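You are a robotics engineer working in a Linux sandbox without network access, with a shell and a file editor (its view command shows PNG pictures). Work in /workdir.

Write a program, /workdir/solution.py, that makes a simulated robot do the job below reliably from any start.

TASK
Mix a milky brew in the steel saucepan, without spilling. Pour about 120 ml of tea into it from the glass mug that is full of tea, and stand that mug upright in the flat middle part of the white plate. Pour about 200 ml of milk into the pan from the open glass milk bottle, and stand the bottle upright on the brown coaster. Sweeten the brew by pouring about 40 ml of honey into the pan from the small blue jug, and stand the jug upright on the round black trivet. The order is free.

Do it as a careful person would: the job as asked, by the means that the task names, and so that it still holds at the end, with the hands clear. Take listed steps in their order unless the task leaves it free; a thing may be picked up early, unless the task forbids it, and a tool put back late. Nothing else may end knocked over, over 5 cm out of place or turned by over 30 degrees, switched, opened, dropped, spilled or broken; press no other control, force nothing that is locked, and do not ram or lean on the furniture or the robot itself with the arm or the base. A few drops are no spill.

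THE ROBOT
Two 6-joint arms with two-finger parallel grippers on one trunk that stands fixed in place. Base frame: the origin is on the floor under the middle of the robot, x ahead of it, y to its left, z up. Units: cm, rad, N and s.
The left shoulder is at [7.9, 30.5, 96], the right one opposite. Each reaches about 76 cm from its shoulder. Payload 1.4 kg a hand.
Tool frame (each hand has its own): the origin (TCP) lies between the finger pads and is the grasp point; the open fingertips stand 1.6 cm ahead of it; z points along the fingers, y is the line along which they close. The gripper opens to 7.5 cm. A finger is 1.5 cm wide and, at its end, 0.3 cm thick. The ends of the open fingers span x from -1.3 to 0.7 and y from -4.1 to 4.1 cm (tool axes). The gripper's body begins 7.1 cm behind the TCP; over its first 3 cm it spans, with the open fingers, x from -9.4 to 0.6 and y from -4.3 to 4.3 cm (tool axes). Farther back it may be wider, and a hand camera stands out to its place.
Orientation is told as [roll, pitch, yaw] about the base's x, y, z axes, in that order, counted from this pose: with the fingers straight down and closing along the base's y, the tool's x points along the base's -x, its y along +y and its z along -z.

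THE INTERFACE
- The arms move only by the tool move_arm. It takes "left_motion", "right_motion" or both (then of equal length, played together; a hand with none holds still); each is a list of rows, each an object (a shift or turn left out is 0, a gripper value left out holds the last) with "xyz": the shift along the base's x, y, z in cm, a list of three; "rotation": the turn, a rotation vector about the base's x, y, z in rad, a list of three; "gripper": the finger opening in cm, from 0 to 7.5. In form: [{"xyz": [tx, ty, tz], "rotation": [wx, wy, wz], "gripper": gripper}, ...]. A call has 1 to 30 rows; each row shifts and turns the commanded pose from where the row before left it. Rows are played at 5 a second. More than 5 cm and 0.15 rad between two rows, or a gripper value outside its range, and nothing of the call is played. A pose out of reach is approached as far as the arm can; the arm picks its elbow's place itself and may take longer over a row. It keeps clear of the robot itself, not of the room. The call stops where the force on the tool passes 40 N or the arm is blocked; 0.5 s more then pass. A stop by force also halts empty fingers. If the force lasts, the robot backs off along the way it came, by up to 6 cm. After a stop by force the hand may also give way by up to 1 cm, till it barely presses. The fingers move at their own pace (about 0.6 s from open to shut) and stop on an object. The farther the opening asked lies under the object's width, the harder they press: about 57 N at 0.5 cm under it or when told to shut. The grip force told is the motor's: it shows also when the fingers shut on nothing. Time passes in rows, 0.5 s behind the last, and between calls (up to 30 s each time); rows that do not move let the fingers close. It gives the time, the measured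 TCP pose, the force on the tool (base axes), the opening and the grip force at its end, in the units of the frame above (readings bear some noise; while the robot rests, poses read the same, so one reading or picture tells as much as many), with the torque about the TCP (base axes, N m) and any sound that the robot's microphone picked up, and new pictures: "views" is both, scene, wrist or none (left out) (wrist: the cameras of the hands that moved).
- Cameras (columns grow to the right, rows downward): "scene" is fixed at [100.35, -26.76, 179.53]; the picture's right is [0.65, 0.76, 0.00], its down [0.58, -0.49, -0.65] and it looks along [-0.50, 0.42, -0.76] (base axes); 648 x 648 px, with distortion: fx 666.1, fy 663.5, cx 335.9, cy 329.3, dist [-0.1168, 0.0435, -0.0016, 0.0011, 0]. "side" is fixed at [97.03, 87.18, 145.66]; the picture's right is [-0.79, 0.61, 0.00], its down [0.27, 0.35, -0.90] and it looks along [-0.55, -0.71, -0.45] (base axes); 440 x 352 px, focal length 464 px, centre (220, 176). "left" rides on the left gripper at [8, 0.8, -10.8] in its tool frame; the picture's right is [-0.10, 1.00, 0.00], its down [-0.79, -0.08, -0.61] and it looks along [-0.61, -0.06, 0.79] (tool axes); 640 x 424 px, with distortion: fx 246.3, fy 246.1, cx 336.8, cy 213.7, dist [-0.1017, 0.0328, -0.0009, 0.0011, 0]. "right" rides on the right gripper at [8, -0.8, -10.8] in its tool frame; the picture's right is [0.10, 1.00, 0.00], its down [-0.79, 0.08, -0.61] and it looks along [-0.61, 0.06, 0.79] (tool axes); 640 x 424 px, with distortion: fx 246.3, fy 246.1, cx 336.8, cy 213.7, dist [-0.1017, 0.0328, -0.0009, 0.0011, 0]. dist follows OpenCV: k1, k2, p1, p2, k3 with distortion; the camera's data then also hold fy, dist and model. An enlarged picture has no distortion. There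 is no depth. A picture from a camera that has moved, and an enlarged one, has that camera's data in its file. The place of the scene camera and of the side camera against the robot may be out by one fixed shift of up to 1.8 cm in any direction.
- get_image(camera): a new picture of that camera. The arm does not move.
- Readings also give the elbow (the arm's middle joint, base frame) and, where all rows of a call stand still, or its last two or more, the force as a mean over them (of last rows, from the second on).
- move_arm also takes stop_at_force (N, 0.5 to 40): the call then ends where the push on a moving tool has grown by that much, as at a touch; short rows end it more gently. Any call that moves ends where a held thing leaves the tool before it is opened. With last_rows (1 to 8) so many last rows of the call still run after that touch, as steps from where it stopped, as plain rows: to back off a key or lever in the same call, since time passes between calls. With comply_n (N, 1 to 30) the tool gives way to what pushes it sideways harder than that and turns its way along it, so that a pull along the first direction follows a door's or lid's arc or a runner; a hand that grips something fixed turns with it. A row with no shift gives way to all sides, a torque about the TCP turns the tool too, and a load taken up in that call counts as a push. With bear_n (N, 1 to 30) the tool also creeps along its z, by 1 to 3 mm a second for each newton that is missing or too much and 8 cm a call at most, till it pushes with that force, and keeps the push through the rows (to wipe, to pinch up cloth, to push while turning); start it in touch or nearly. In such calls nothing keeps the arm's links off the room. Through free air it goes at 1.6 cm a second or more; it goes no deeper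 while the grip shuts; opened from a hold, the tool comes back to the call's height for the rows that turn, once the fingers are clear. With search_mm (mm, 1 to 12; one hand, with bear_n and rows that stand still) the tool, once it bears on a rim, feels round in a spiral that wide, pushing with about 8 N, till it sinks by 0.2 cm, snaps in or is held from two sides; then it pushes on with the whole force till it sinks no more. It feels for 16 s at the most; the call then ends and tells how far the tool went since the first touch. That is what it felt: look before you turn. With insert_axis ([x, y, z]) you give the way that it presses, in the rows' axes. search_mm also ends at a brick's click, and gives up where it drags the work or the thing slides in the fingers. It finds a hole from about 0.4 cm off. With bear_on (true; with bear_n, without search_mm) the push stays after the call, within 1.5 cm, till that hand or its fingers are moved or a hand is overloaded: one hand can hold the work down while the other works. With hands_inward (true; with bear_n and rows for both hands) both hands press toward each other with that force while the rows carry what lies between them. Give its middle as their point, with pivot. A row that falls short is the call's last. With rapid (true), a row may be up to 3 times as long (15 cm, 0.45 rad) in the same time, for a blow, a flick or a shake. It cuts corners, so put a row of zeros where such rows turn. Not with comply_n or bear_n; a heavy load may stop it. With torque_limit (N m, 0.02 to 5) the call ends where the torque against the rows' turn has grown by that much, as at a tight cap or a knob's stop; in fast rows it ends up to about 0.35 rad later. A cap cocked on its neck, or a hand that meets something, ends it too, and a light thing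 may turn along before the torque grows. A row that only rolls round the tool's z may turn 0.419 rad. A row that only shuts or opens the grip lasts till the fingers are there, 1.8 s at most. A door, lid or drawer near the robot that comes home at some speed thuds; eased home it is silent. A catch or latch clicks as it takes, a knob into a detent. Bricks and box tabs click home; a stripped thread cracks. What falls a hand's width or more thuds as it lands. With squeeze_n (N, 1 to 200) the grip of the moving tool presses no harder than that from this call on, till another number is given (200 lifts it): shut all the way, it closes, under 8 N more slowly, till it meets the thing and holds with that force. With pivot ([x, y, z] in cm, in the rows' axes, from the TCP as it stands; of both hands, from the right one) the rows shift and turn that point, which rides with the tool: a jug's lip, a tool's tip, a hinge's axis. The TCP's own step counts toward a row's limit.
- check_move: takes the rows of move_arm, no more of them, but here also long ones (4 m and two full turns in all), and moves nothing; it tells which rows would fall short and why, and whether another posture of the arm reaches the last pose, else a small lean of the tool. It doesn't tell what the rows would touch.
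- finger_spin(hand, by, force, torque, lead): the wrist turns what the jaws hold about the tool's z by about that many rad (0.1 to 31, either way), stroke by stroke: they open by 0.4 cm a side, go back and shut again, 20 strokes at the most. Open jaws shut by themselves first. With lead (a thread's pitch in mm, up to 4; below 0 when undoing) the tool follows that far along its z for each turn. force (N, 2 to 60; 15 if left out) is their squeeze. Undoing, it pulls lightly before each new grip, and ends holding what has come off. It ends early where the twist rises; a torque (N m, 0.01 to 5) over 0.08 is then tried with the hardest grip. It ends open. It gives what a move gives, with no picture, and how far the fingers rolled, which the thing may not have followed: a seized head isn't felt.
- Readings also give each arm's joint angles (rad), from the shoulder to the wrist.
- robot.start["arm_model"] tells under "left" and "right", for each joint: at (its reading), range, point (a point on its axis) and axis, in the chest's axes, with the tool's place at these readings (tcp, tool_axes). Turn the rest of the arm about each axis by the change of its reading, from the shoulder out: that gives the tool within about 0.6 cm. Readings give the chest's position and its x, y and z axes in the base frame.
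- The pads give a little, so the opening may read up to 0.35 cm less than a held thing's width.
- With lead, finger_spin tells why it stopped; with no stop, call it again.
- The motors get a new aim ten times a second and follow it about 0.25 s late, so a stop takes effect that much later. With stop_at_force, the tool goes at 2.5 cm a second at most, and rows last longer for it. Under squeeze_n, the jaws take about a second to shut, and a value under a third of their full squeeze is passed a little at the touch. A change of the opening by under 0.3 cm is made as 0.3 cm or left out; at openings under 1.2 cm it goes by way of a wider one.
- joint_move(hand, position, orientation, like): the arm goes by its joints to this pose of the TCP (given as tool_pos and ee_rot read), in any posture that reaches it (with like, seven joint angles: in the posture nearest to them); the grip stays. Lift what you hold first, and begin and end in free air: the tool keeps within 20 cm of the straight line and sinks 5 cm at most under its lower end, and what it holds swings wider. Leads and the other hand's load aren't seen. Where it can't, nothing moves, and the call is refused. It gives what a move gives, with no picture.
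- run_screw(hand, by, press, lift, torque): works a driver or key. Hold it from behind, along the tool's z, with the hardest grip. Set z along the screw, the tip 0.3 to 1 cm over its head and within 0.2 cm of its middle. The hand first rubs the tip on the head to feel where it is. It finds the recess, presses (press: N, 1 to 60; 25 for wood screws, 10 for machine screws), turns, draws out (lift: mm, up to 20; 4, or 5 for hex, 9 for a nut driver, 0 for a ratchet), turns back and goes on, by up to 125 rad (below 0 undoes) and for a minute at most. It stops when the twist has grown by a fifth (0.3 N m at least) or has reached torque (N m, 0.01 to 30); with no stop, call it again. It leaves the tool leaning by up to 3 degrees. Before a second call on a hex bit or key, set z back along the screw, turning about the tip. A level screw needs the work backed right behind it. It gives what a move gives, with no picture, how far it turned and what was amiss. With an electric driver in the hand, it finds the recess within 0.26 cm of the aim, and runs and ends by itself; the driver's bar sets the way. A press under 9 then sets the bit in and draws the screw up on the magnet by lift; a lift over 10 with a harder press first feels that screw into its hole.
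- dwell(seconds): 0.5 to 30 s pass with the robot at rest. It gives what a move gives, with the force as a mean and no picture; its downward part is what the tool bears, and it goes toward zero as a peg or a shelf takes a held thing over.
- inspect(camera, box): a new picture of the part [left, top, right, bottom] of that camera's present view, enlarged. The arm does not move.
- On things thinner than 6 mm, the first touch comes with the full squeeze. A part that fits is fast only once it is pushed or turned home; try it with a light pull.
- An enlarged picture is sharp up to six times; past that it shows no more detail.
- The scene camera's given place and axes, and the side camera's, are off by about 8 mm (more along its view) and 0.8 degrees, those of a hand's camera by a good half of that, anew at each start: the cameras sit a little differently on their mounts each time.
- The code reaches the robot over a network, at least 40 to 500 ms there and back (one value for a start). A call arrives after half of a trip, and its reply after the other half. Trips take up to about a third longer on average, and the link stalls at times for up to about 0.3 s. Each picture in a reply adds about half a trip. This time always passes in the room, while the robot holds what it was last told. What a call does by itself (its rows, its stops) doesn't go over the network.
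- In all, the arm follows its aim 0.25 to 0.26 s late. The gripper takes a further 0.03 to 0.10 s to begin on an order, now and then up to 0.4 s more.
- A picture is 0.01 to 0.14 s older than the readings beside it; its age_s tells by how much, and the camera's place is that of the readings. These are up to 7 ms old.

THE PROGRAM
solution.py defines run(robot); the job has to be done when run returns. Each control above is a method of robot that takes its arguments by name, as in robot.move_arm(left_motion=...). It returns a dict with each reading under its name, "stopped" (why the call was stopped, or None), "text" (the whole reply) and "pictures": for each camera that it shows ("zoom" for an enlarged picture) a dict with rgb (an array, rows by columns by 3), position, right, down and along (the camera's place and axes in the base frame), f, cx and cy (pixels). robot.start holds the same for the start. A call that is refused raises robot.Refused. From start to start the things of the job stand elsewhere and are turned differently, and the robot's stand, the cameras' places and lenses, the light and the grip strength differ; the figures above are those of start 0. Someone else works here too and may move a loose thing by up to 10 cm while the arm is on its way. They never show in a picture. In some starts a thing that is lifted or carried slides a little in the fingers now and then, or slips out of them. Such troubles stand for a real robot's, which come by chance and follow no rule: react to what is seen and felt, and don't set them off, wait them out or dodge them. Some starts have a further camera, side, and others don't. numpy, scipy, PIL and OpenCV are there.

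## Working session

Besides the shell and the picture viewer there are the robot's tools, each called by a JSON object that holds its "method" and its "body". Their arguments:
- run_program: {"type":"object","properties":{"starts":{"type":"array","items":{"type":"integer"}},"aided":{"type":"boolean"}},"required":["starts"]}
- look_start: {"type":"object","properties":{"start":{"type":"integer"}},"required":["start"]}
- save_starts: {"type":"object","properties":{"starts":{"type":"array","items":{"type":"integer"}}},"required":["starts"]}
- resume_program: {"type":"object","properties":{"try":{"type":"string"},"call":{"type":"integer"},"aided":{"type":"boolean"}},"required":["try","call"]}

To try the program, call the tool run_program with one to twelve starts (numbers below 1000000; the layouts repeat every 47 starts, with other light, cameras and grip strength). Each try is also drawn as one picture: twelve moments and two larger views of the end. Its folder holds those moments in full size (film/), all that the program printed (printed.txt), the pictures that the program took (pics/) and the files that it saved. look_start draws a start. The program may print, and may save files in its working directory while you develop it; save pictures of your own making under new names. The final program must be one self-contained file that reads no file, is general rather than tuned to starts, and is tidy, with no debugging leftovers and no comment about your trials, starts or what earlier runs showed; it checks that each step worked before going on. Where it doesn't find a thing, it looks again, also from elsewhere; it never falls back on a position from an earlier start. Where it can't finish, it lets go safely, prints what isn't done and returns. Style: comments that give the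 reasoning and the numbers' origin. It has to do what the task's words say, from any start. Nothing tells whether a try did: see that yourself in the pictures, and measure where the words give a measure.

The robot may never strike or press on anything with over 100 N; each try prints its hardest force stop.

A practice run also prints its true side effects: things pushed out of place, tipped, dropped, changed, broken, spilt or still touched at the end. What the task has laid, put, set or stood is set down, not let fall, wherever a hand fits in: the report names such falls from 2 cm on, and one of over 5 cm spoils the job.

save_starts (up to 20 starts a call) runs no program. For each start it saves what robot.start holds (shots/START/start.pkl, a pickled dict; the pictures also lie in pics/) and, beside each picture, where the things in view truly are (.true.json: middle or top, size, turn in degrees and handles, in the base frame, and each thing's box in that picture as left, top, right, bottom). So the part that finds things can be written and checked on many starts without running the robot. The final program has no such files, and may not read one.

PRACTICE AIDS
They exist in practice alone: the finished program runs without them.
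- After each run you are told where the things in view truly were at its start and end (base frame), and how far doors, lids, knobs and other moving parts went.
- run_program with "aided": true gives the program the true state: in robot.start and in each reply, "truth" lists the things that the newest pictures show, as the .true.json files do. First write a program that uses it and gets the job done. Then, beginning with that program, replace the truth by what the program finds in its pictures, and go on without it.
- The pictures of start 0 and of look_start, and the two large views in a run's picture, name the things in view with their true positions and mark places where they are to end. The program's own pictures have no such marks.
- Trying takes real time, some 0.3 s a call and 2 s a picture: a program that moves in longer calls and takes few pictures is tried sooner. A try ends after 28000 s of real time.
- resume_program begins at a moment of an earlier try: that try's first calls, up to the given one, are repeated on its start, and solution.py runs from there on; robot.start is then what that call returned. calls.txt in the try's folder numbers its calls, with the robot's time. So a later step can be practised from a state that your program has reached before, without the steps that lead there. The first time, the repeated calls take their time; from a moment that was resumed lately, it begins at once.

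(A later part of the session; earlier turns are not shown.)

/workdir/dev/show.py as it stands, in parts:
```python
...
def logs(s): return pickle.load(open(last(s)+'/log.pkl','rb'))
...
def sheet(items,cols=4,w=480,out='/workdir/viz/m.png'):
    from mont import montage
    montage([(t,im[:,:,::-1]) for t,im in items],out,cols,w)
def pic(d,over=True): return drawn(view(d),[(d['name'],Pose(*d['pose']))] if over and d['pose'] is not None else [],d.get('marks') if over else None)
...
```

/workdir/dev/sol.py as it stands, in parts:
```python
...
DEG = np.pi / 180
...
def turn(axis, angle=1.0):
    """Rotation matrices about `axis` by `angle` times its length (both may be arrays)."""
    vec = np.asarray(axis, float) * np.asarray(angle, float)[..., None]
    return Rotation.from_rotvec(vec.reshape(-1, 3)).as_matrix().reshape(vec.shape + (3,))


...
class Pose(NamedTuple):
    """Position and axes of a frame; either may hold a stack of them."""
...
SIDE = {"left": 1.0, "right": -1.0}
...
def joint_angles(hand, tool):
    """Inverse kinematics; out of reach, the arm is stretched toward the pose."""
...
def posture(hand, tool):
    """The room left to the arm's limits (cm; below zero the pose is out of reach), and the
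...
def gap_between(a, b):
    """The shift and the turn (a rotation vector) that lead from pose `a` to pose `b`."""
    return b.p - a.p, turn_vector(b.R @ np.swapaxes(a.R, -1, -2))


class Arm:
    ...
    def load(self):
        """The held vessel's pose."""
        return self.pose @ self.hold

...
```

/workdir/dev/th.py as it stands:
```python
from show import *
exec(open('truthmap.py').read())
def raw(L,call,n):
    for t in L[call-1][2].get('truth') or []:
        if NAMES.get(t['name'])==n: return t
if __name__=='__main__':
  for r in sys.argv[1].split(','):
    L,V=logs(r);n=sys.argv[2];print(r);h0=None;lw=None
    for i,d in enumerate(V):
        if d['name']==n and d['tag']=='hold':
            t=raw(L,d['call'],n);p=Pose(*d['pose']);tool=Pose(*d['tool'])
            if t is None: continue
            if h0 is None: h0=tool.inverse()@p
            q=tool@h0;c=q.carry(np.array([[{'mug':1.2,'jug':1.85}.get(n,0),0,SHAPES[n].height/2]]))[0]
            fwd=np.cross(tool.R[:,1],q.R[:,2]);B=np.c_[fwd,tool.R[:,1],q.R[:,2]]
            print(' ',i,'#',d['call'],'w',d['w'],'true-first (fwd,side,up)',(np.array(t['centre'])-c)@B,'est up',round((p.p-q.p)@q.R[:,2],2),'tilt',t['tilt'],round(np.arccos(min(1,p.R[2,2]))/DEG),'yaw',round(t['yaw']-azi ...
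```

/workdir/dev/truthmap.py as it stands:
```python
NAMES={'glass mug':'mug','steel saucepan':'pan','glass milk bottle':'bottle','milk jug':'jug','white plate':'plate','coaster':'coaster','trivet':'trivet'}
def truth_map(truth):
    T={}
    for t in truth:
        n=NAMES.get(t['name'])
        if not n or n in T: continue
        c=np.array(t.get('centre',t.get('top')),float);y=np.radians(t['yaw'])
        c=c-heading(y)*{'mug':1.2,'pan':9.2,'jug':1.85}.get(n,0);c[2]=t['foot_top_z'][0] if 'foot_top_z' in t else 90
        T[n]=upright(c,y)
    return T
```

View /workdir/runs/031_start52/film.png

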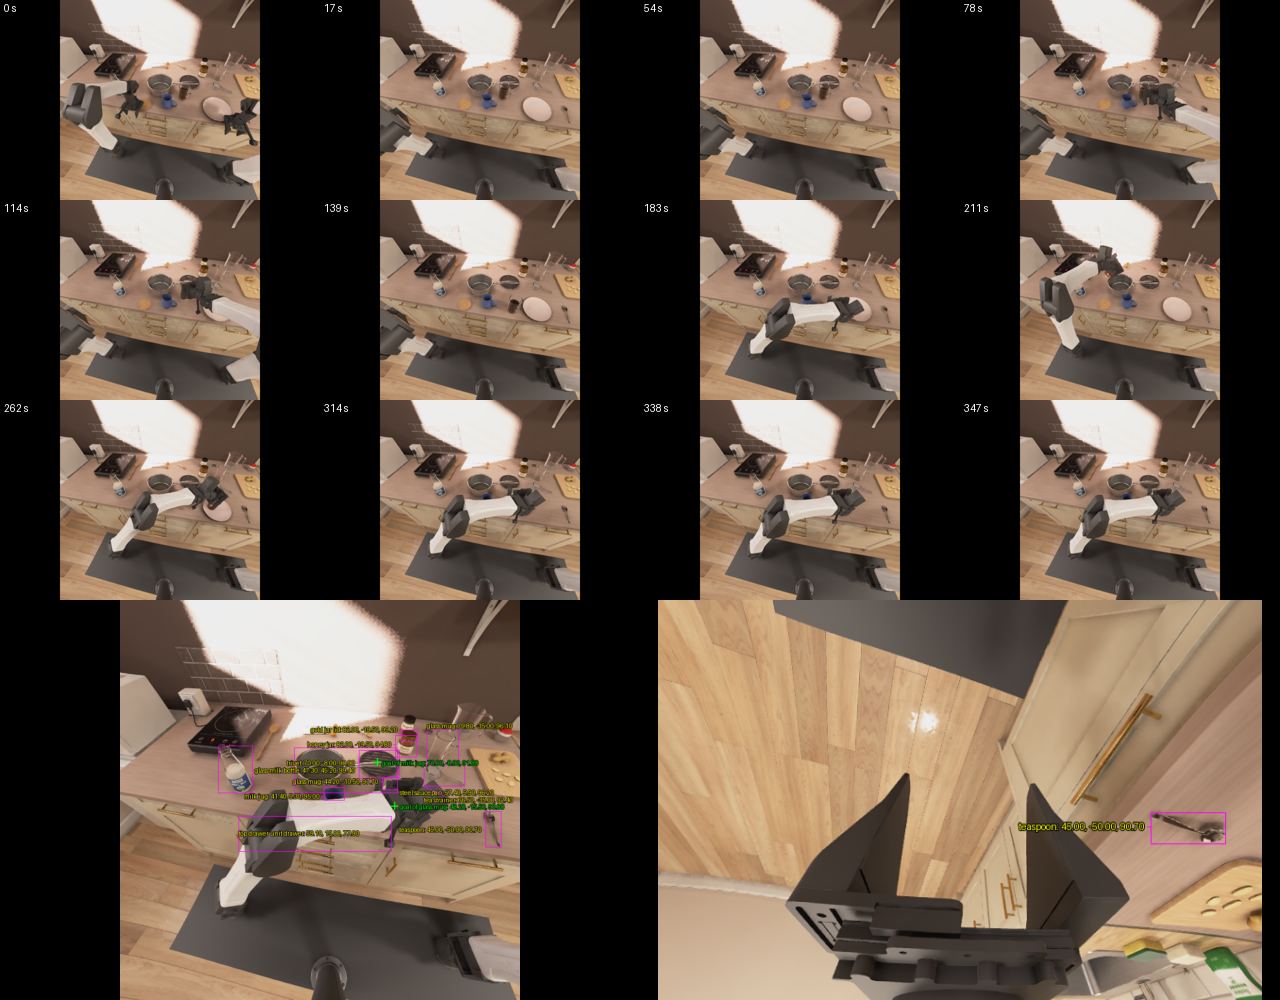

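```bash
cd /workdir/dev; export OMP_NUM_THREADS=1 OPENBLAS_NUM_THREADS=1; python3 th.py 031_start52 mug | cut -c1-150; grep -n "^   #\|^hold\|^travel" ../runs/031_start52/out.txt | sed -n '/shut mug 6.9/,$p' | head -5; sed -n '/shut mug 6.9$/,/plumb held/p' ../runs/031_start52/out.txt | cut -c1-140; python3 show.py 031_start52 "hold mug" 4 440 >/dev/null
```

```text
031_start52
  23 # 74 w 6.65 true-first (fwd,side,up) [ 0.52 -0.01 -0.07] est up -0.0 tilt 0 0 yaw 1
  24 # 77 w 6.65 true-first (fwd,side,up) [ 0.38  0.07 -0.38] est up 0.03 tilt 1 1 yaw 1
  25 # 78 w 6.65 true-first (fwd,side,up) [ 0.38  0.07 -0.38] est up 0.03 tilt 1 1 yaw 1
  26 # 82 w 6.65 true-first (fwd,side,up) [ 0.4   0.09 -0.1 ] est up 0.0 tilt 1 1 yaw 0
  33 # 120 w 6.9 true-first (fwd,side,up) [-0.66  0.11 -0.35] est up -0.48 tilt 0 0 yaw 1
  34 # 123 w 6.9 true-first (fwd,side,up) [-0.78  0.06 -0.57] est up -0.48 tilt 1 1 yaw 1
  35 # 124 w 6.9 true-first (fwd,side,up) [-0.78  0.06 -0.57] est up -0.48 tilt 1 1 yaw 1
  38 # 135 w 7.42 true-first (fwd,side,up) [ 0.14 -0.98 -4.84] est up -0.81 tilt 6 0 yaw 3
  41 # 140 w 7.42 true-first (fwd,side,up) [ 1.58  2.32 -4.49] est up -0.81 tilt 1 1 yaw 2
  43 # 149 w 7.42 true-first (fwd,side,up) [ 1.6   2.28 -4.42] est up -0.81 tilt 1 1 yaw 2
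  45 # 150 w 7.42 true-first (fwd,side,up) [ 1.6   2.28 -4.52] est up -0.81 tilt 1 1 yaw 2
  53 # 170 w 7.42 true-first (fwd,side,up) [ 0.13  3.29 -4.64] est up -0.81 tilt 3 1 yaw 2
  55 # 179 w 7.4 true-first (fwd,side,up) [-0.29  3.07 -4.86] est up 0.03 tilt 2 5 yaw 3
  59 # 189 w 7.39 true-first (fwd,side,up) [-0.05  2.92 -4.56] est up 0.03 tilt 1 3 yaw 2
  61 # 198 w 7.36 true-first (fwd,side,up) [-0.3   3.06 -4.76] est up 0.03 tilt 3 6 yaw 2
  65 # 208 w 7.34 true-first (fwd,side,up) [ 0.07  2.94 -4.52] est up 0.33 tilt 1 3 yaw 2
  67 # 217 w 7.33 true-first (fwd,side,up) [-0.21  3.22 -4.78] est up 0.33 tilt 1 6 yaw 2
  84 # 239 w 7.33 true-first (fwd,side,up) [ 2.61  1.58 -3.56] est up -0.03 tilt 2 5 yaw 1
  103 # 263 w 7.33 true-first (fwd,side,up) [ 2.62  1.58 -3.54] est up 0.09 tilt 2 5 yaw 1
  122 # 287 w 7.32 true-first (fwd,side,up) [ 2.65  1.52 -3.54] est up 0.09 tilt 2 4 yaw 1
shut mug 6.9
hold mug 0.03 [0.71 0.64] 6.9
   #121 t=185.3 left n=7 [ 40.72 -11.41  96.39] F [-0.4  1.1 -3.1] w 6.9 56.2  head pan, tilt: [0.188, 0.937]
   #122 t=187.7 left n=9 [ 40.79 -11.37  99.86] F [-0.9  3.  -6.8] w 6.9 56.0  head pan, tilt: [0.188, 0.937]
hold mug 0.03 [0.64 0.51] 6.9
hold mug 0.03 [0.64 0.51] 6.9
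pour mug 2.02
travel (-0.5, 3.0, 1.9) 3
   #125 t=191.0 left n=11 [ 38.38  -8.52 111.15] F [-0.2  3.7 -8.1] w 7.42 54.9  head pan, tilt: [0.188, 0.937]
doubt coaster scene 0.29 [0.46 0.43 0.  ] 0.46
  found (array([0., 0., 0.]), 0) 0.14
   #130 t=197.6 left n=24 [ 56.28  15.67 110.27] F [ 1.  -1.4 -6. ] w 7.42 55.2  head pan, tilt: [0.188, 0.937]
   #132 t=199.6 left n=5 [ 56.19  15.69 107.67] F [ 9.6 -2.2 -1.2] w 7.42 55.6  head pan, tilt: [0.188, 0.937]
   #134 t=201.4 left n=4 [ 56.    15.82 108.51] F [ 5.2 -1.4 -3.7] w 7.42 55.2  head pan, tilt: [0.188, 0.937]
hold mug 0.36 [0.21 0.17] 7.42
plumb held [-0.84  6.96  0.  ]
```

View /workdir/viz/m.png

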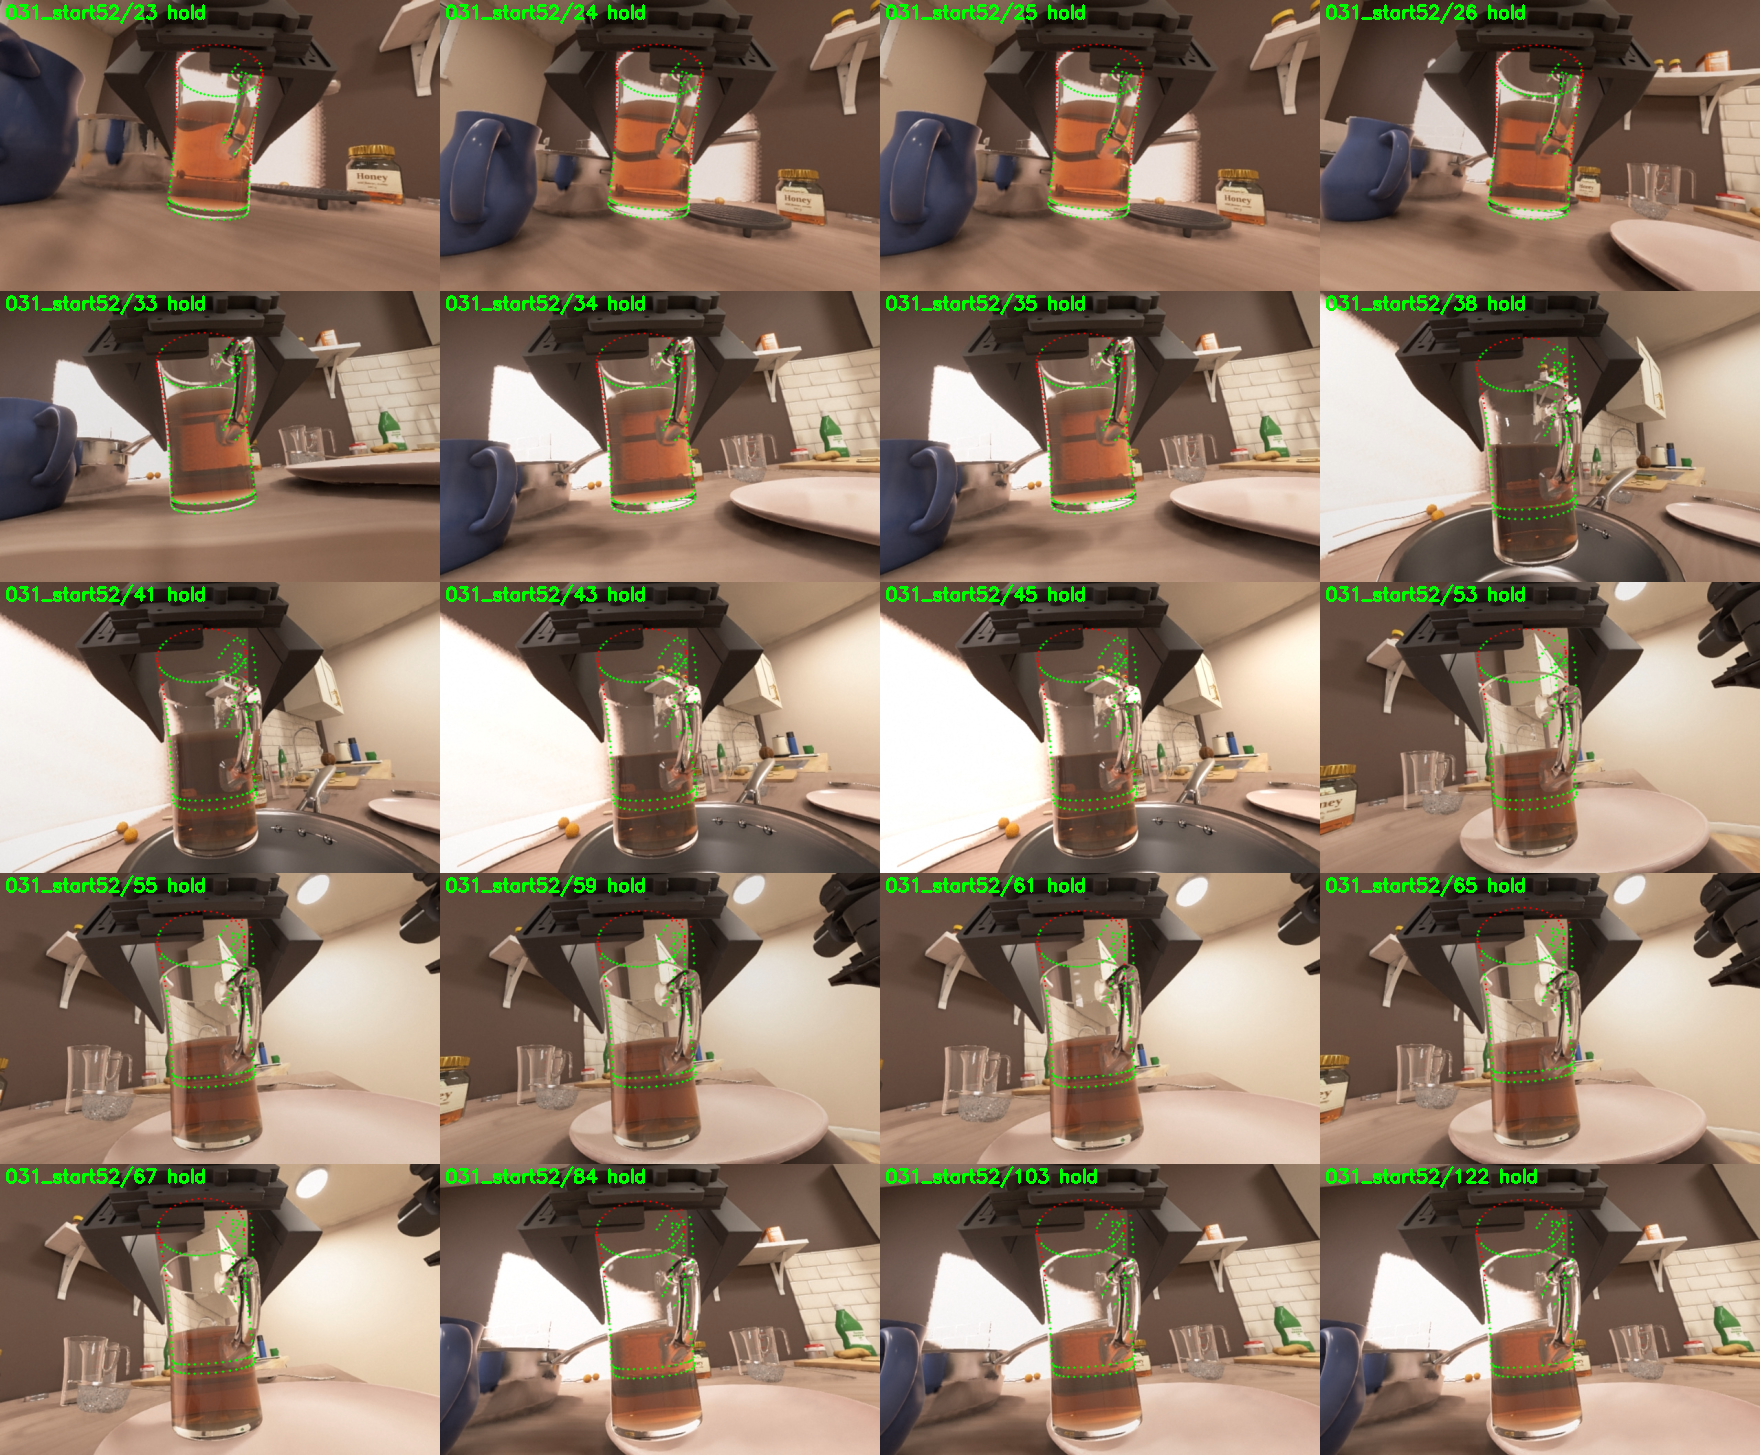

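```bash
cd /workdir/runs; grep -B7 -A2 "^Trouble" 031_start51/out.txt | cut -c1-170 | head -60; echo ==========; grep -B12 -A1 "^Trouble" 031_start48/out.txt | cut -c1-150; grep "^errand\|^map\|^hand" 031_start51/out.txt 031_start48/out.txt
```

```text
   #154 t=238.4 right n=5 [ 44.31  29.37 103.08] F [ 4.   6.2 -4.5] w 6.09 56.9 
hold jug [-0.16 -0.04  0.19] [ 0.38 -2.07 -0.39] [0.75 0.68] 6.09
plumb held None
load scene [-0.23 -0.34 -1.1 ] [0.79 0.27] [-0.01  0.21] 0.74
load side [-0.37  0.46 -0.91] [1.39 1.31] [-0.01  0.21] 1.1
load shift [-0.09 -0.09 -0.49]
   #158 t=240.9 right n=4 [ 43.95  28.83 100.67] F [ 0.1  1.4 -1.7] w 6.09 56.8 stopped in row 4 (right hand): the arm was blocked; the commanded pose is now the measured
Trouble: stopped in row 4 (right hand): the arm was blocked; the commanded pose is now the measured one
hold jug [-0.16 -0.04  0.19] [ 0.38 -2.07 -0.39] [0.67 0.66] 6.09
put jug [45.46 28.56 90.  ] 0.65
travel (0.0, 0.4, 5.2) 1
   #160 t=243.0 right n=6 [ 44.2   29.12 101.23] F [-2.  -3.8 -5.2] w 6.09 57.0  stops so far: 1
   #162 t=245.5 right n=6 [ 43.98  28.95 100.54] F [ 1.5  0.8 -1.2] w 6.09 57.2 stopped in row 6 (right hand): the arm was blocked; the commanded pose is now the measured
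Trouble: stopped in row 6 (right hand): the arm was blocked; the commanded pose is now the measured one
hold jug [-0.16 -0.04  0.19] [ 0.38 -2.07 -0.39] [0.68 0.67] 6.09
put jug [45.46 28.56 90.  ] 0.65
travel (0.0, 0.3, 5.1) 1
   #164 t=248.0 right n=6 [44.12 29.07 99.97] F [-0.7 -1.3 -0.5] w 6.09 57.0 stopped in row 6 (right hand): the arm was blocked; the commanded pose is now the measured on
Trouble: stopped in row 6 (right hand): the arm was blocked; the commanded pose is now the measured one
hold jug [-0.16 -0.04  0.19] [ 0.38 -2.07 -0.39] [0.69 0.68] 6.09
put jug [45.46 28.56 90.  ] 0.53
--
   #207 t=328.1 right n=9 [ 43.9   27.73 100.8 ] F [-6.9 -7.1 -5.4] w 6.14 56.8  stops so far: 3
hold jug [-0.05  0.05  0.35] [ 0.01 -2.18  0.02] [0.75 0.68] 6.14
hold jug [-0.05  0.05  0.35] [ 0.01 -2.18  0.02] [0.75 0.75] 6.14
put jug [45.46 28.56 90.  ] 1.33
travel (-0.5, 3.0, 1.7) 1
   #210 t=331.1 right n=10 [ 44.09  28.95 100.68] F [ 2.9  4.6 -3.1] w 6.14 56.7  stops so far: 3
   #212 t=334.0 right n=7 [ 43.94  28.54 100.49] F [-1.5 -2.1 -0.5] w 6.12 56.9 stopped in row 7 (right hand): the arm was blocked; the commanded pose is now the measured
Trouble: stopped in row 7 (right hand): the arm was blocked; the commanded pose is now the measured one
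hold jug [-0.13  0.03  0.54] [-0.01 -4.3   0.01] [0.68 0.6 ] 6.12
put jug [45.46 28.56 90.  ] 2.04
==========
   #108 t=200.8 left n=4 [37.63 -1.55 99.06] F [-2.4  3.1 -1.9] w 7.49 0.0 
   #109 t=203.1 left n=7 [40.04 -4.11 99.95] F [-5.1  3.9 -1.4] w 7.49 0.0 
   #110 t=205.7 left n=9 [36.59 -0.49 98.47] F [ 4.9 -4.7  2.6] w 7.49 0.1 
   #111 t=208.4 left n=9 [ 39.72  -3.8  100.08] F [ 1.  -0.1  1.3] w 7.49 0.0 
   #112 t=210.4 left n=6 [38.36 -2.5  98.45] F [ 6.5 -5.4  2.4] w 7.49 0.0 
   #113 t=212.3 left n=4 [38.35 -2.45 98.44] F [-0.6 -0.2  0.3] w 6.28 53.1 
shut jug 6.28
   #114 t=214.1 left n=4 [38.33 -2.48 98.45] F [-1.   1.7 -3. ] w 7.49 0.0 
   #115 t=216.2 left n=6 [39.06 -3.17 99.67] F [-4.1  3.9 -1.6] w 7.49 0.0 
   #116 t=218.1 left n=5 [37.82 -1.76 98.83] F [ 7.6 -8.4  3.6] w 7.49 0.1 
   #117 t=220.6 left n=8 [40.48 -4.6  98.53] F [-2.9  3.7 -1.5] w 7.49 0.3 
   #118 t=222.2 left n=4 [40.52 -4.64 98.56] F [ 1.1 -0.8  0.7] w 7.49 0.0 
Trouble: the left hand stays 3.0 cm short of its aim
   #119 t=223.8 left n=4 [40.52 -4.64 98.55] F [ 1.1 -1.9  1. ] w 7.49 0.1 
--
aim [ 0.93 -1.85 -0.64] [ 1.64 -3.73] 0.9431007709589597 1.01
   #150 t=291.9 left n=8 [ 36.37   2.62 101.63] F [-8.4  7.5 -6.2] w 7.49 0.0 
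   #151 t=293.5 left n=4 [ 36.47   2.35 101.56] F [-4.3  4.4 -2.9] w 7.49 0.0 
home [-0.13  0.08 -0.32] [-0.03 -0.18] 0.98
   #153 t=296.2 left n=6 [ 37.44  -0.08 100.25] F [-4.7  4.9 -3.5] w 7.49 0.1 
home [-0.11  0.06 -0.18] [ 0.08 -0.26] 1.0
   #155 t=299.7 left n=10 [40.58 -4.78 97.25] F [ 1.  -0.5  1.1] w 7.49 0.0 
   #156 t=301.9 left n=7 [ 40.56  -4.62 100.31] F [ 3.4 -3.   0.1] w 7.49 0.2 
   #157 t=304.6 left n=9 [36.76 -0.79 99.52] F [ 5.4 -4.9  2.5] w 7.49 0.7 
   #158 t=307.0 left n=8 [ 39.33  -3.59 100.14] F [-3.8  4.  -3. ] w 7.49 0.1 
   #159 t=309.4 left n=7 [36.99 -1.33 98.42] F [10.2 -9.1  4. ] w 7.49 0.0 
   #160 t=311.0 left n=4 [37.05 -1.28 98.38] F [ 3.3 -2.9  2.5] w 7.49 0.1 
Trouble: the left hand stays 2.1 cm short of its aim
   #161 t=312.6 left n=4 [37.04 -1.28 98.37] F [ 2.3 -3.   2.8] w 7.49 0.0 
031_start51/out.txt:hand left [ 0.72  0.59 -4.26] [-2.09  3.   -0.08] [-13.26   2.69   3.5 ]
031_start51/out.txt:hand right [-0.58  1.81 -0.39] [-3.58  2.99 -0.17] [-12.64  -2.35   3.7 ]
031_start51/out.txt:errand mug 1.19 left 6.0 True None
031_start51/out.txt:errand jug -0.79 right 8.4 False [45.46 28.56 90.  ]
031_start51/out.txt:errand jug -0.79 right 8.4 False [45.46 28.56 90.  ]
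031_start51/out.txt:errand jug -0.89 left 8.5 False [45.46 28.56 90.  ]
031_start51/out.txt:errand jug -0.28 left 8.9 True [45.46 28.56 90.  ]
031_start48/out.txt:hand left [2.25 0.64 0.84] [-1.23 -7.74 -0.44] [-12.54   2.49   3.68]
031_start48/out.txt:hand right [ 0.38  0.76 -3.19] [-1.36 -3.48 -1.49] [-13.02  -2.81   4.06]
031_start48/out.txt:errand jug 0.8 left 8.5 False [37.99 -2.64 90.  ]
031_start48/out.txt:errand jug 1.3 left 8.9 True [37.99 -2.64 90.  ]
031_start48/out.txt:hand left [1.89 0.59 0.8 ] [ 0.1  -1.99 -0.59] [-12.29   2.72   4.44]
031_start48/out.txt:hand right [ 0.38  2.05 -3.01] [ 0.2   2.32 -0.66] [-12.9   -3.52   3.83]
031_start48/out.txt:errand jug 1.37 left 8.9 True [37.99 -2.64 90.  ]
031_start48/out.txt:hand left [1.84 0.69 0.5 ] [ 0.04 -1.99 -0.59] [-12.29   2.78   4.35]
031_start48/out.txt:hand right [ 0.38  1.5  -3.1 ] [-0.39  2.02 -0.75] [-12.95  -3.45   3.5 ]
031_start48/out.txt:errand jug 1.36 left 8.9 True [37.99 -2.64 90.  ]
```

```bash
cd /workdir/dev; export OMP_NUM_THREADS=1 OPENBLAS_NUM_THREADS=1; cat t48.py; cat > t60.py <<'EOF'
from show import *
def rd(r,h): return Pose(np.array(r[h+'_tool_pos'],float),Rotation.from_euler("xyz", r[f"{h}_ee_rot"]).as_matrix() @ np.diag([-1.0, 1.0, -1.0]))
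r=sys.argv[1];L,V=logs(r);st=pickle.load(open(f"/workdir/shots/{r.split('start')[1]}/start.pkl",'rb'))
C={h:rd(st,h) for h in SIDE};lo,hi=map(int,sys.argv[2:4]);np.set_printoptions(precision=1)
for i,(k,kw,rep) in enumerate(L,1):
    if k!='move_arm': continue
    h='left' if 'left_motion' in kw else 'right';c=C[h]
    for row in kw[h+'_motion']: c=Pose(c.p+row.get('xyz',0),turn(row.get('rotation',[0,0,0]))@c.R)
    R=rd(rep,h);q=joint_angles(h,R)/DEG;qc=joint_angles(h,c)/DEG;s,t=gap_between(R,c)
    if lo<=i<=hi: print(i,h[0],len(kw[h+'_motion']),'p',R.p,'q',q,'cmd-q',qc-q,'gap %.1f cm %.1f deg'%(np.linalg.norm(s),np.linalg.norm(t)/DEG),'room %.1f'%posture(h,c)[0],'BLOCK' if rep['stopped'] else '')
    C[h]=R if rep['stopped'] else c
EOF
python3 t60.py 031_start48 100 119; python3 t60.py 031_start51 144 170
```

```text
import sys,pickle,glob,numpy as np
from sol import *
np.set_printoptions(precision=2,suppress=True,linewidth=200)
def rd(r,h): return Pose(np.array(r[h+'_tool_pos'],float),Rotation.from_euler("xyz", r[f"{h}_ee_rot"]).as_matrix() @ np.diag([-1.0, 1.0, -1.0]))
rowsout=[]
for run in sorted(glob.glob('/workdir/runs/0[23][0-9]_start*')):
    if int(run.split('/')[-1][:3])<26: continue
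    try: LOG,V=pickle.load(open(f'{run}/log.pkl','rb'))
    except Exception: continue
    s=int(run.split('start')[-1])
    st=pickle.load(open(f'/workdir/shots/{s}/start.pkl','rb'))
    cmd={h:rd(st,h) for h in SIDE};prev=dict(cmd);ok={h:True for h in SIDE}
    for i,(k,kw,r) in enumerate(LOG):
        if k!='move_arm': continue
        h='left' if 'left_motion' in kw else 'right'
        rows=kw[h+'_motion'];c=cmd[h];c0=c
        n=len(rows)
        if r['stopped'] and 'row' in r['stopped']: n=int(r['stopped'].split('row ')[1].split()[0])
        for x in rows[:n]:
            c=Pose(c.p+x.get('xyz',[0,0,0]),turn(np.array(x.get('rotation',[0,0,0]),float))@c.R)
        now=rd(r,h)
        ref=prev[h] if r['stopped'] else now
        d,w=gap_between(ref,c)
        dq=joint_angles(h,c)-joint_angles(h,ref)
        rowsout.append((run.split('/')[-1],i+1,n,len(rows),bool(r['stopped']) and 'blocked' in r['stopped'],np.linalg.norm(d),np.linalg.norm(w)/DEG,dq/DEG,ok[h],np.linalg.norm(c.p-c0.p),np.linalg.norm(gap_between(c0,c)[1])/DEG,joint_angles(h,c),r[h+'_grip_width']))
        cmd[h]=c;prev[h]=now
        if r['stopped'] or 'out of reach' in r['text']: cmd[h]=now;ok[h]=False
pickle.dump(rowsout,open('/tmp/t48.pkl','wb'))
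for x in rowsout:
    if x[4]: print(*x[:4],'gap %.1f cm %.1f deg'%x[5:7],x[7],x[8],'moved %.1f %.1f'%x[9:11],x[11],x[12])
free=[x for x in rowsout if not x[4] and x[8]]
print(len(free))
for key in (5,6):
    for x in sorted(free,key=lambda x:-x[key])[:8]: print('  free',*x[:4],'gap %.1f cm %.1f deg'%x[5:7],x[7],'moved %.1f %.1f'%x[9:11])
100 l 4 p [ 37.4   0.1 100.3] q [-43.4  39.8  44.3  84.6   6.1  21.1] cmd-q [-0.  -0.1 -0.9  0.4  0.  -0. ] gap 0.5 cm 0.6 deg room 1.1 
102 l 8 p [ 39.8  -3.9 100.3] q [-44.5  51.1  24.3  87.5   6.6  20.1] cmd-q [-0.2  1.  -1.2  0.3 -0.7 -0.2] gap 0.4 cm 0.6 deg room 0.1 
103 l 4 p [40.  -4.  99.3] q [-44.6  53.7  21.6  88.8   6.2  19.8] cmd-q [-0.2 -0.3  1.2 -1.1 -0.8 -0.1] gap 0.3 cm 0.8 deg room 0.1 
104 l 8 p [37.1 -0.9 98.5] q [-44.6  45.3  39.1  87.6   5.6  20. ] cmd-q [-0.1 -0.6 -0.1  0.1 -0.1  0. ] gap 0.5 cm 0.6 deg room 0.1 
105 l 8 p [ 40.1  -3.9 100. ] q [-44.6  52.2  23.   87.9   6.   20. ] cmd-q [-0.1 -0.1 -0.1 -0.2 -0.2  0.1] gap 0.1 cm 0.5 deg room 0.1 
106 l 7 p [37.6 -1.5 98.6] q [-44.6  46.6  36.4  87.7   5.9  20.1] cmd-q [-0.  -1.1  0.5  0.  -0.1  0. ] gap 0.6 cm 0.6 deg room 0.1 
108 l 4 p [37.6 -1.6 99.1] q [-44.6  46.5  35.6  88.    5.9  20.1] cmd-q [-0.2 -0.4  0.4 -0.3 -0.2 -0.2] gap 0.1 cm 0.3 deg room 0.1 
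109 l 7 p [ 40.   -4.1 100. ] q [-44.8  53.8  20.   89.3   5.9  20. ] cmd-q [-0.1 -0.4  1.6 -1.6 -0.1 -0.2] gap 0.4 cm 0.4 deg room 0.1 
110 l 9 p [36.6 -0.5 98.5] q [-44.8  43.7  42.   87.    5.5  20. ] cmd-q [-0.  -1.   0.8  0.7  0.3 -0.2] gap 0.7 cm 0.7 deg room 0.1 
111 l 9 p [ 39.7  -3.8 100.1] q [-44.8  51.1  24.8  87.5   6.   19.8] cmd-q [ 0.   0.5 -0.4  0.2  0.2 -0.1] gap 0.3 cm 0.4 deg room 0.1 
112 l 6 p [38.4 -2.5 98.5] q [-44.8  48.9  32.7  87.2   6.1  19.9] cmd-q [ 0.  -0.2 -0.8  0.5  0.  -0.1] gap 0.5 cm 0.5 deg room 0.1 
113 l 4 p [38.4 -2.5 98.4] q [-44.7  49.   32.5  87.5   6.2  19.9] cmd-q [-0.  -0.3 -0.7  0.3 -0.1 -0.1] gap 0.5 cm 0.7 deg room 0.1 
114 l 4 p [38.3 -2.5 98.5] q [-44.7  48.8  32.9  87.2   6.2  19.9] cmd-q [ 0.  -0.1 -1.   0.6 -0.1 -0.1] gap 0.5 cm 0.6 deg room 0.1 
115 l 6 p [39.1 -3.2 99.7] q [-44.7  50.   27.7  88.    6.1  19.8] cmd-q [-0.   0.2  0.3 -0.2 -0.  -0. ] gap 0.2 cm 0.2 deg room 0.1 
116 l 5 p [37.8 -1.8 98.8] q [-44.6  47.2  34.8  87.9   6.1  20. ] cmd-q [-0.1 -1.   0.4 -0.2 -0.1 -0.1] gap 0.6 cm 0.8 deg room 0.1 
117 l 8 p [40.5 -4.6 98.5] q [-44.8  55.4  20.4  87.8   6.1  19.7] cmd-q [-0.1  0.8 -0.9 -0.1 -0.2  0.1] gap 0.4 cm 0.3 deg room 0.1 
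118 l 4 p [40.5 -4.6 98.6] q [-44.8  55.8  19.5  88.2   6.1  19.8] cmd-q [-0.  -0.4  0.8 -0.4 -0.1 -0.1] gap 0.0 cm 0.1 deg room 0.1 
119 l 4 p [40.5 -4.6 98.5] q [-44.8  55.7  19.7  88.1   6.1  19.8] cmd-q [-0.  -0.3  0.6 -0.3 -0.1 -0.1] gap 0.0 cm 0.1 deg room 0.1 
144 r 4 p [44.5 29.3 99.7] q [ 48.5  62.3  43.5  -6.2 -40.7  -6.6] cmd-q [ 0.1 -0.7  0.1  1.1 -0.2 -0.1] gap 0.5 cm 0.6 deg room 2.6 
145 r 4 p [44.4 29.2 99.7] q [ 48.5  62.1  43.6  -5.8 -40.7  -6.7] cmd-q [ 0.1 -0.6 -0.5  1.1 -0.3 -0.2] gap 0.8 cm 0.5 deg room 2.5 
146 r 4 p [44.5 29.2 99.6] q [ 48.5  62.2  43.3  -5.2 -40.7  -6.8] cmd-q [ 0.1 -0.7 -0.2  0.5 -0.3 -0.1] gap 0.9 cm 0.7 deg room 2.5 
148 r 9 p [ 44.6  29.3 100.6] q [ 48.4  62.2  41.9  -5.  -40.7  -6.9] cmd-q [ 0.1 -1.8 -0.2 -5.  -0.6  0.1] gap 4.1 cm 6.9 deg room 2.3 
149 r 8 p [ 44.6  29.1 105. ] q [ 48.4  62.5  31.9   4.  -40.7  -7. ] cmd-q [ 0.2 -0.6 -2.1 -3.5 -0.6  0.2] gap 3.6 cm 6.2 deg room 0.8 
152 r 10 p [ 44.4  29.4 102.4] q [57.2 51.8 54.7 -5.8  0.6  0. ] cmd-q [ 0.2 -2.9 -1.  -5.2  0.3  0.4] gap 6.4 cm 9.1 deg room 4.7 
154 r 5 p [ 44.3  29.4 103.1] q [57.4 51.1 54.8 -5.9  1.2  0.5] cmd-q [ 0.1 -3.2 -0.9 -5.1 -0.   0.2] gap 6.7 cm 9.3 deg room 4.7 
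158 r 4 p [ 44.   28.8 100.7] q [57.4 52.  54.1 -0.8  1.   0.5] cmd-q [ 0.1 -3.6 -2.  -8.9  0.2  0.2] gap 9.7 cm 14.5 deg room 4.3 BLOCK
160 r 6 p [ 44.2  29.1 101.2] q [57.4 51.9 54.9 -3.9  1.1  0.5] cmd-q [-0.  -2.1  0.1 -1.5 -0.3  0. ] gap 3.0 cm 3.5 deg room 5.0 
162 r 6 p [ 44.   28.9 100.5] q [57.3 52.6 53.   0.1  0.8  0.7] cmd-q [ 0.  -3.9  1.  -6.2 -0.3 -0.1] gap 6.3 cm 9.2 deg room 4.7 BLOCK
164 r 6 p [ 44.1  29.1 100. ] q [57.3 52.7 54.8 -2.8  0.6  0.6] cmd-q [ 0.1 -2.9  0.3 -2.6  0.2 -0.1] gap 4.3 cm 5.3 deg room 5.0 BLOCK
166 r 10 p [ 44.2  24.7 100.2] q [ 46.2  52.7  52.6   5.1 -42.  -14.5] cmd-q [ 0.1 -1.  -1.2 -0.8 -0.6 -2. ] gap 2.3 cm 4.6 deg room 4.1 
168 r 7 p [ 44.5  25.2 103.2] q [ 45.7  53.1  49.    2.9 -44.2 -10.3] cmd-q [ 0.  -1.3 -0.2 -1.9 -0.7 -1.7] gap 2.3 cm 4.8 deg room 3.6 
```

```bash
cd /workdir/dev; export OMP_NUM_THREADS=1 OPENBLAS_NUM_THREADS=1; python3 - <<'EOF'
from show import *
L,V=logs('031_start51')
X=[(i,d) for i,d in enumerate(V) if 150<d['call']<170 and d['tag'].split()[0] in('hold','load')]
sheet([(f"{d['call']} {d['tag']}",pic(d)) for i,d in X][:6],3,520)
for c in (154,158,162,164): print(c,L[c-1][2]['text'][:900],'\n')
for c in (155,159,163,165): print(c,[(t['centre'],t['tilt'],t['yaw']) for t in L[c-1][2].get('truth') or [] if 'jug' in t['name']])
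print(L[157][1],L[161][1],L[163][1])
EOF
```

```text
154 time_s: 238.4
left_tool_pos: [11.39, 49.69, 101.14]
left_ee_rot: [0.028, -0.037, 1.375]
left_contact_force: [-0.6, -0.8, -0.4]
left_torque: [0.0, -0.01, 0.02]
left_grip_width: 7.5
left_grasp_force: 0.0
left_joint angles: [-1.295, -0.115, 0.0, 1.805, 1.419, 1.602, 0.08]
left_elbow: [5.71, 29.01, 122.2]
right_tool_pos: [44.31, 29.37, 103.08]
right_ee_rot: [0.029, -1.396, 0.951]
right_contact_force: [4.0, 6.2, -4.5]
right_torque: [-0.04, -0.01, 0.03]
right_grip_width: 6.09
right_grasp_force: 56.9
right_joint angles: [1.002, 0.894, 0.0, 0.956, -0.103, 1.59, 0.009]
right_elbow: [18.19, -11.0, 112.6]
right joints allow a turn about the tool's z of: [1.92, -1.92]
chest position: [0.01, 0.0, 96.0]
chest axes: [[1.0, 0.0, -0.0001], [0.0, 1.0, 0.0], [0.0001, 0.0, 1.0]] 

158 time_s: 240.9
left_tool_pos: [11.41, 49.69, 101.14]
left_ee_rot: [0.028, -0.037, 1.375]
left_contact_force: [-0.1, -0.5, -0.1]
left_torque: [0.01, 0.0, 0.03]
left_grip_width: 7.5
left_grasp_force: 0.2
left_joint angles: [-1.293, -0.117, 0.0, 1.805, 1.419, 1.602, 0.08]
left_elbow: [5.71, 29.01, 122.2]
right_tool_pos: [43.95, 28.83, 100.67]
right_ee_rot: [0.014, -1.304, 0.969]
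right_contact_force: [0.1, 1.4, -1.7]
right_torque: [0.02, -0.04, 0.01]
right_grip_width: 6.09
right_grasp_force: 56.8
right_joint angles: [1.002, 0.906, 0.0, 0.946, -0.016, 1.588, 0.009]
right_elbow: [18.3, -10.81, 112.3]
right joints allow a turn about the tool's z of: [1.92, -1.92]
chest position: [0.01, 0.0, 96.0]
chest axes: [[1.0, 0.0, 0.0], [0.0, 1.0, 0.0], [0.0, 0.0, 1.0]]
stops so far: 1
stopped in row 4 (right hand): the arm was blocked; the commanded pose is now the measured one 

162 time_s: 245.5
left_tool_pos: [11.41, 49.69, 101.14]
left_ee_rot: [0.028, -0.037, 1.375]
left_contact_force: [0.1, -0.4, 1.3]
left_torque: [0.03, 0.0, 0.01]
left_grip_width: 7.5
left_grasp_force: 0.1
left_joint angles: [-1.293, -0.117, 0.0, 1.805, 1.419, 1.602, 0.08]
left_elbow: [5.71, 29.01, 122.2]
right_tool_pos: [43.98, 28.95, 100.54]
right_ee_rot: [0.03, -1.298, 0.956]
right_contact_force: [1.5, 0.8, -1.2]
right_torque: [0.04, -0.03, -0.02]
right_grip_width: 6.09
right_grasp_force: 57.2
right_joint angles: [1.0, 0.918, 0.0, 0.925, 0.0, 1.583, 0.012]
right_elbow: [18.42, -10.7, 112.0]
right joints allow a turn about the tool's z of: [1.92, -1.92]
chest position: [0.01, 0.0, 96.0]
chest axes: [[1.0, 0.0, 0.0], [0.0, 1.0, 0.0], [0.0, 0.0, 1.0]]
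stops so far: 2
stopped in row 6 (right hand): the arm was blocked; the commanded pose is now the measured one 

164 time_s: 248.0
left_tool_pos: [11.41, 49.69, 101.14]
left_ee_rot: [0.028, -0.037, 1.375]
left_contact_force: [0.8, 0.8, 0.3]
left_torque: [-0.01, 0.01, 0.01]
left_grip_width: 7.5
left_grasp_force: 0.1
left_joint angles: [-1.293, -0.117, 0.0, 1.805, 1.419, 1.602, 0.08]
left_elbow: [5.71, 29.01, 122.2]
right_tool_pos: [44.12, 29.07, 99.97]
right_ee_rot: [0.03, -1.314, 0.957]
right_contact_force: [-0.7, -1.3, -0.5]
right_torque: [-0.01, 0.04, 0.03]
right_grip_width: 6.09
right_grasp_force: 57.0
right_joint angles: [1.0, 0.92, 0.0, 0.955, -0.047, 1.583, 0.01]
right_elbow: [18.4, -10.6, 112.0]
right joints allow a turn about the tool's z of: [1.92, -1.92]
chest position: [0.01, 0.0, 96.0]
chest axes: [[1.0, 0.0, 0.0], [0.0, 1.0, 0.0], [0.0, 0.0, 1.0]]
stops so far: 3
stopped in row 6 (right hand): the arm was blocked; the commanded pose is now the measured one 

155 [([45.3, 31.3, 97.9], 3, 82.0)]
159 [([44.7, 30.4, 95.6], 8, 82.0)]
163 [([44.7, 30.5, 95.5], 9, 82.0)]
165 [([44.8, 30.8, 95.1], 7, 82.0)]
{'right_motion': [{'xyz': [0.01, 0.01, 0.06], 'rotation': [-0.0, -0.0, -0.0]}, {'xyz': [0.03, 0.02, 0.19], 'rotation': [-0.0001, -0.0001, -0.0]}, {'xyz': [0.03, 0.02, 0.18], 'rotation': [-0.0, -0.0001, -0.0]}, {'xyz': [0.01, 0.01, 0.06], 'rotation': [-0.0001, -0.0001, -0.0001]}]} {'right_motion': [{'xyz': [-0.0, 0.01, 0.14], 'rotation': [0.0025, -0.0015, 0.0003]}, {'xyz': [-0.01, 0.01, 0.44], 'rotation': [0.0075, -0.0046, 0.0008]}, {'xyz': [-0.02, 0.03, 0.72], 'rotation': [0.0125, -0.0076, 0.0014]}, {'xyz': [-0.01, 0.02, 0.72], 'rotation': [0.0125, -0.0075, 0.0014]}, {'xyz': [-0.01, 0.02, 0.44], 'rotation': [0.0074, -0.0046, 0.0009]}, {'xyz': [-0.0, 0.0, 0.14], 'rotation':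 [0.0025, -0.0015, 0.0002]}]} {'right_motion': [{'xyz': [0.01, 0.02, 0.21], 'rotation': [0.005, -0.0034, 0.0]}, {'xyz': [0.03, 0.04, 0.62], 'rotation': [0.015, -0.01, 0.0]}, {'xyz': [0.03, 0.06, 1.04], 'rotation': [0.0249, -0.0168, 0.0001]}, {'xyz': [0.03, 0.05, 1.04], 'rotation': [0.0248, -0.0166, 0.0]}, {'xyz': [0.01, 0.02, 0.62], 'rotation': [0.0148, -0.01, 0.0]}, {'xyz': [0.01, 0.01, 0.21], 'rotation': [0.005, -0.0033, 0.0]}]}
```

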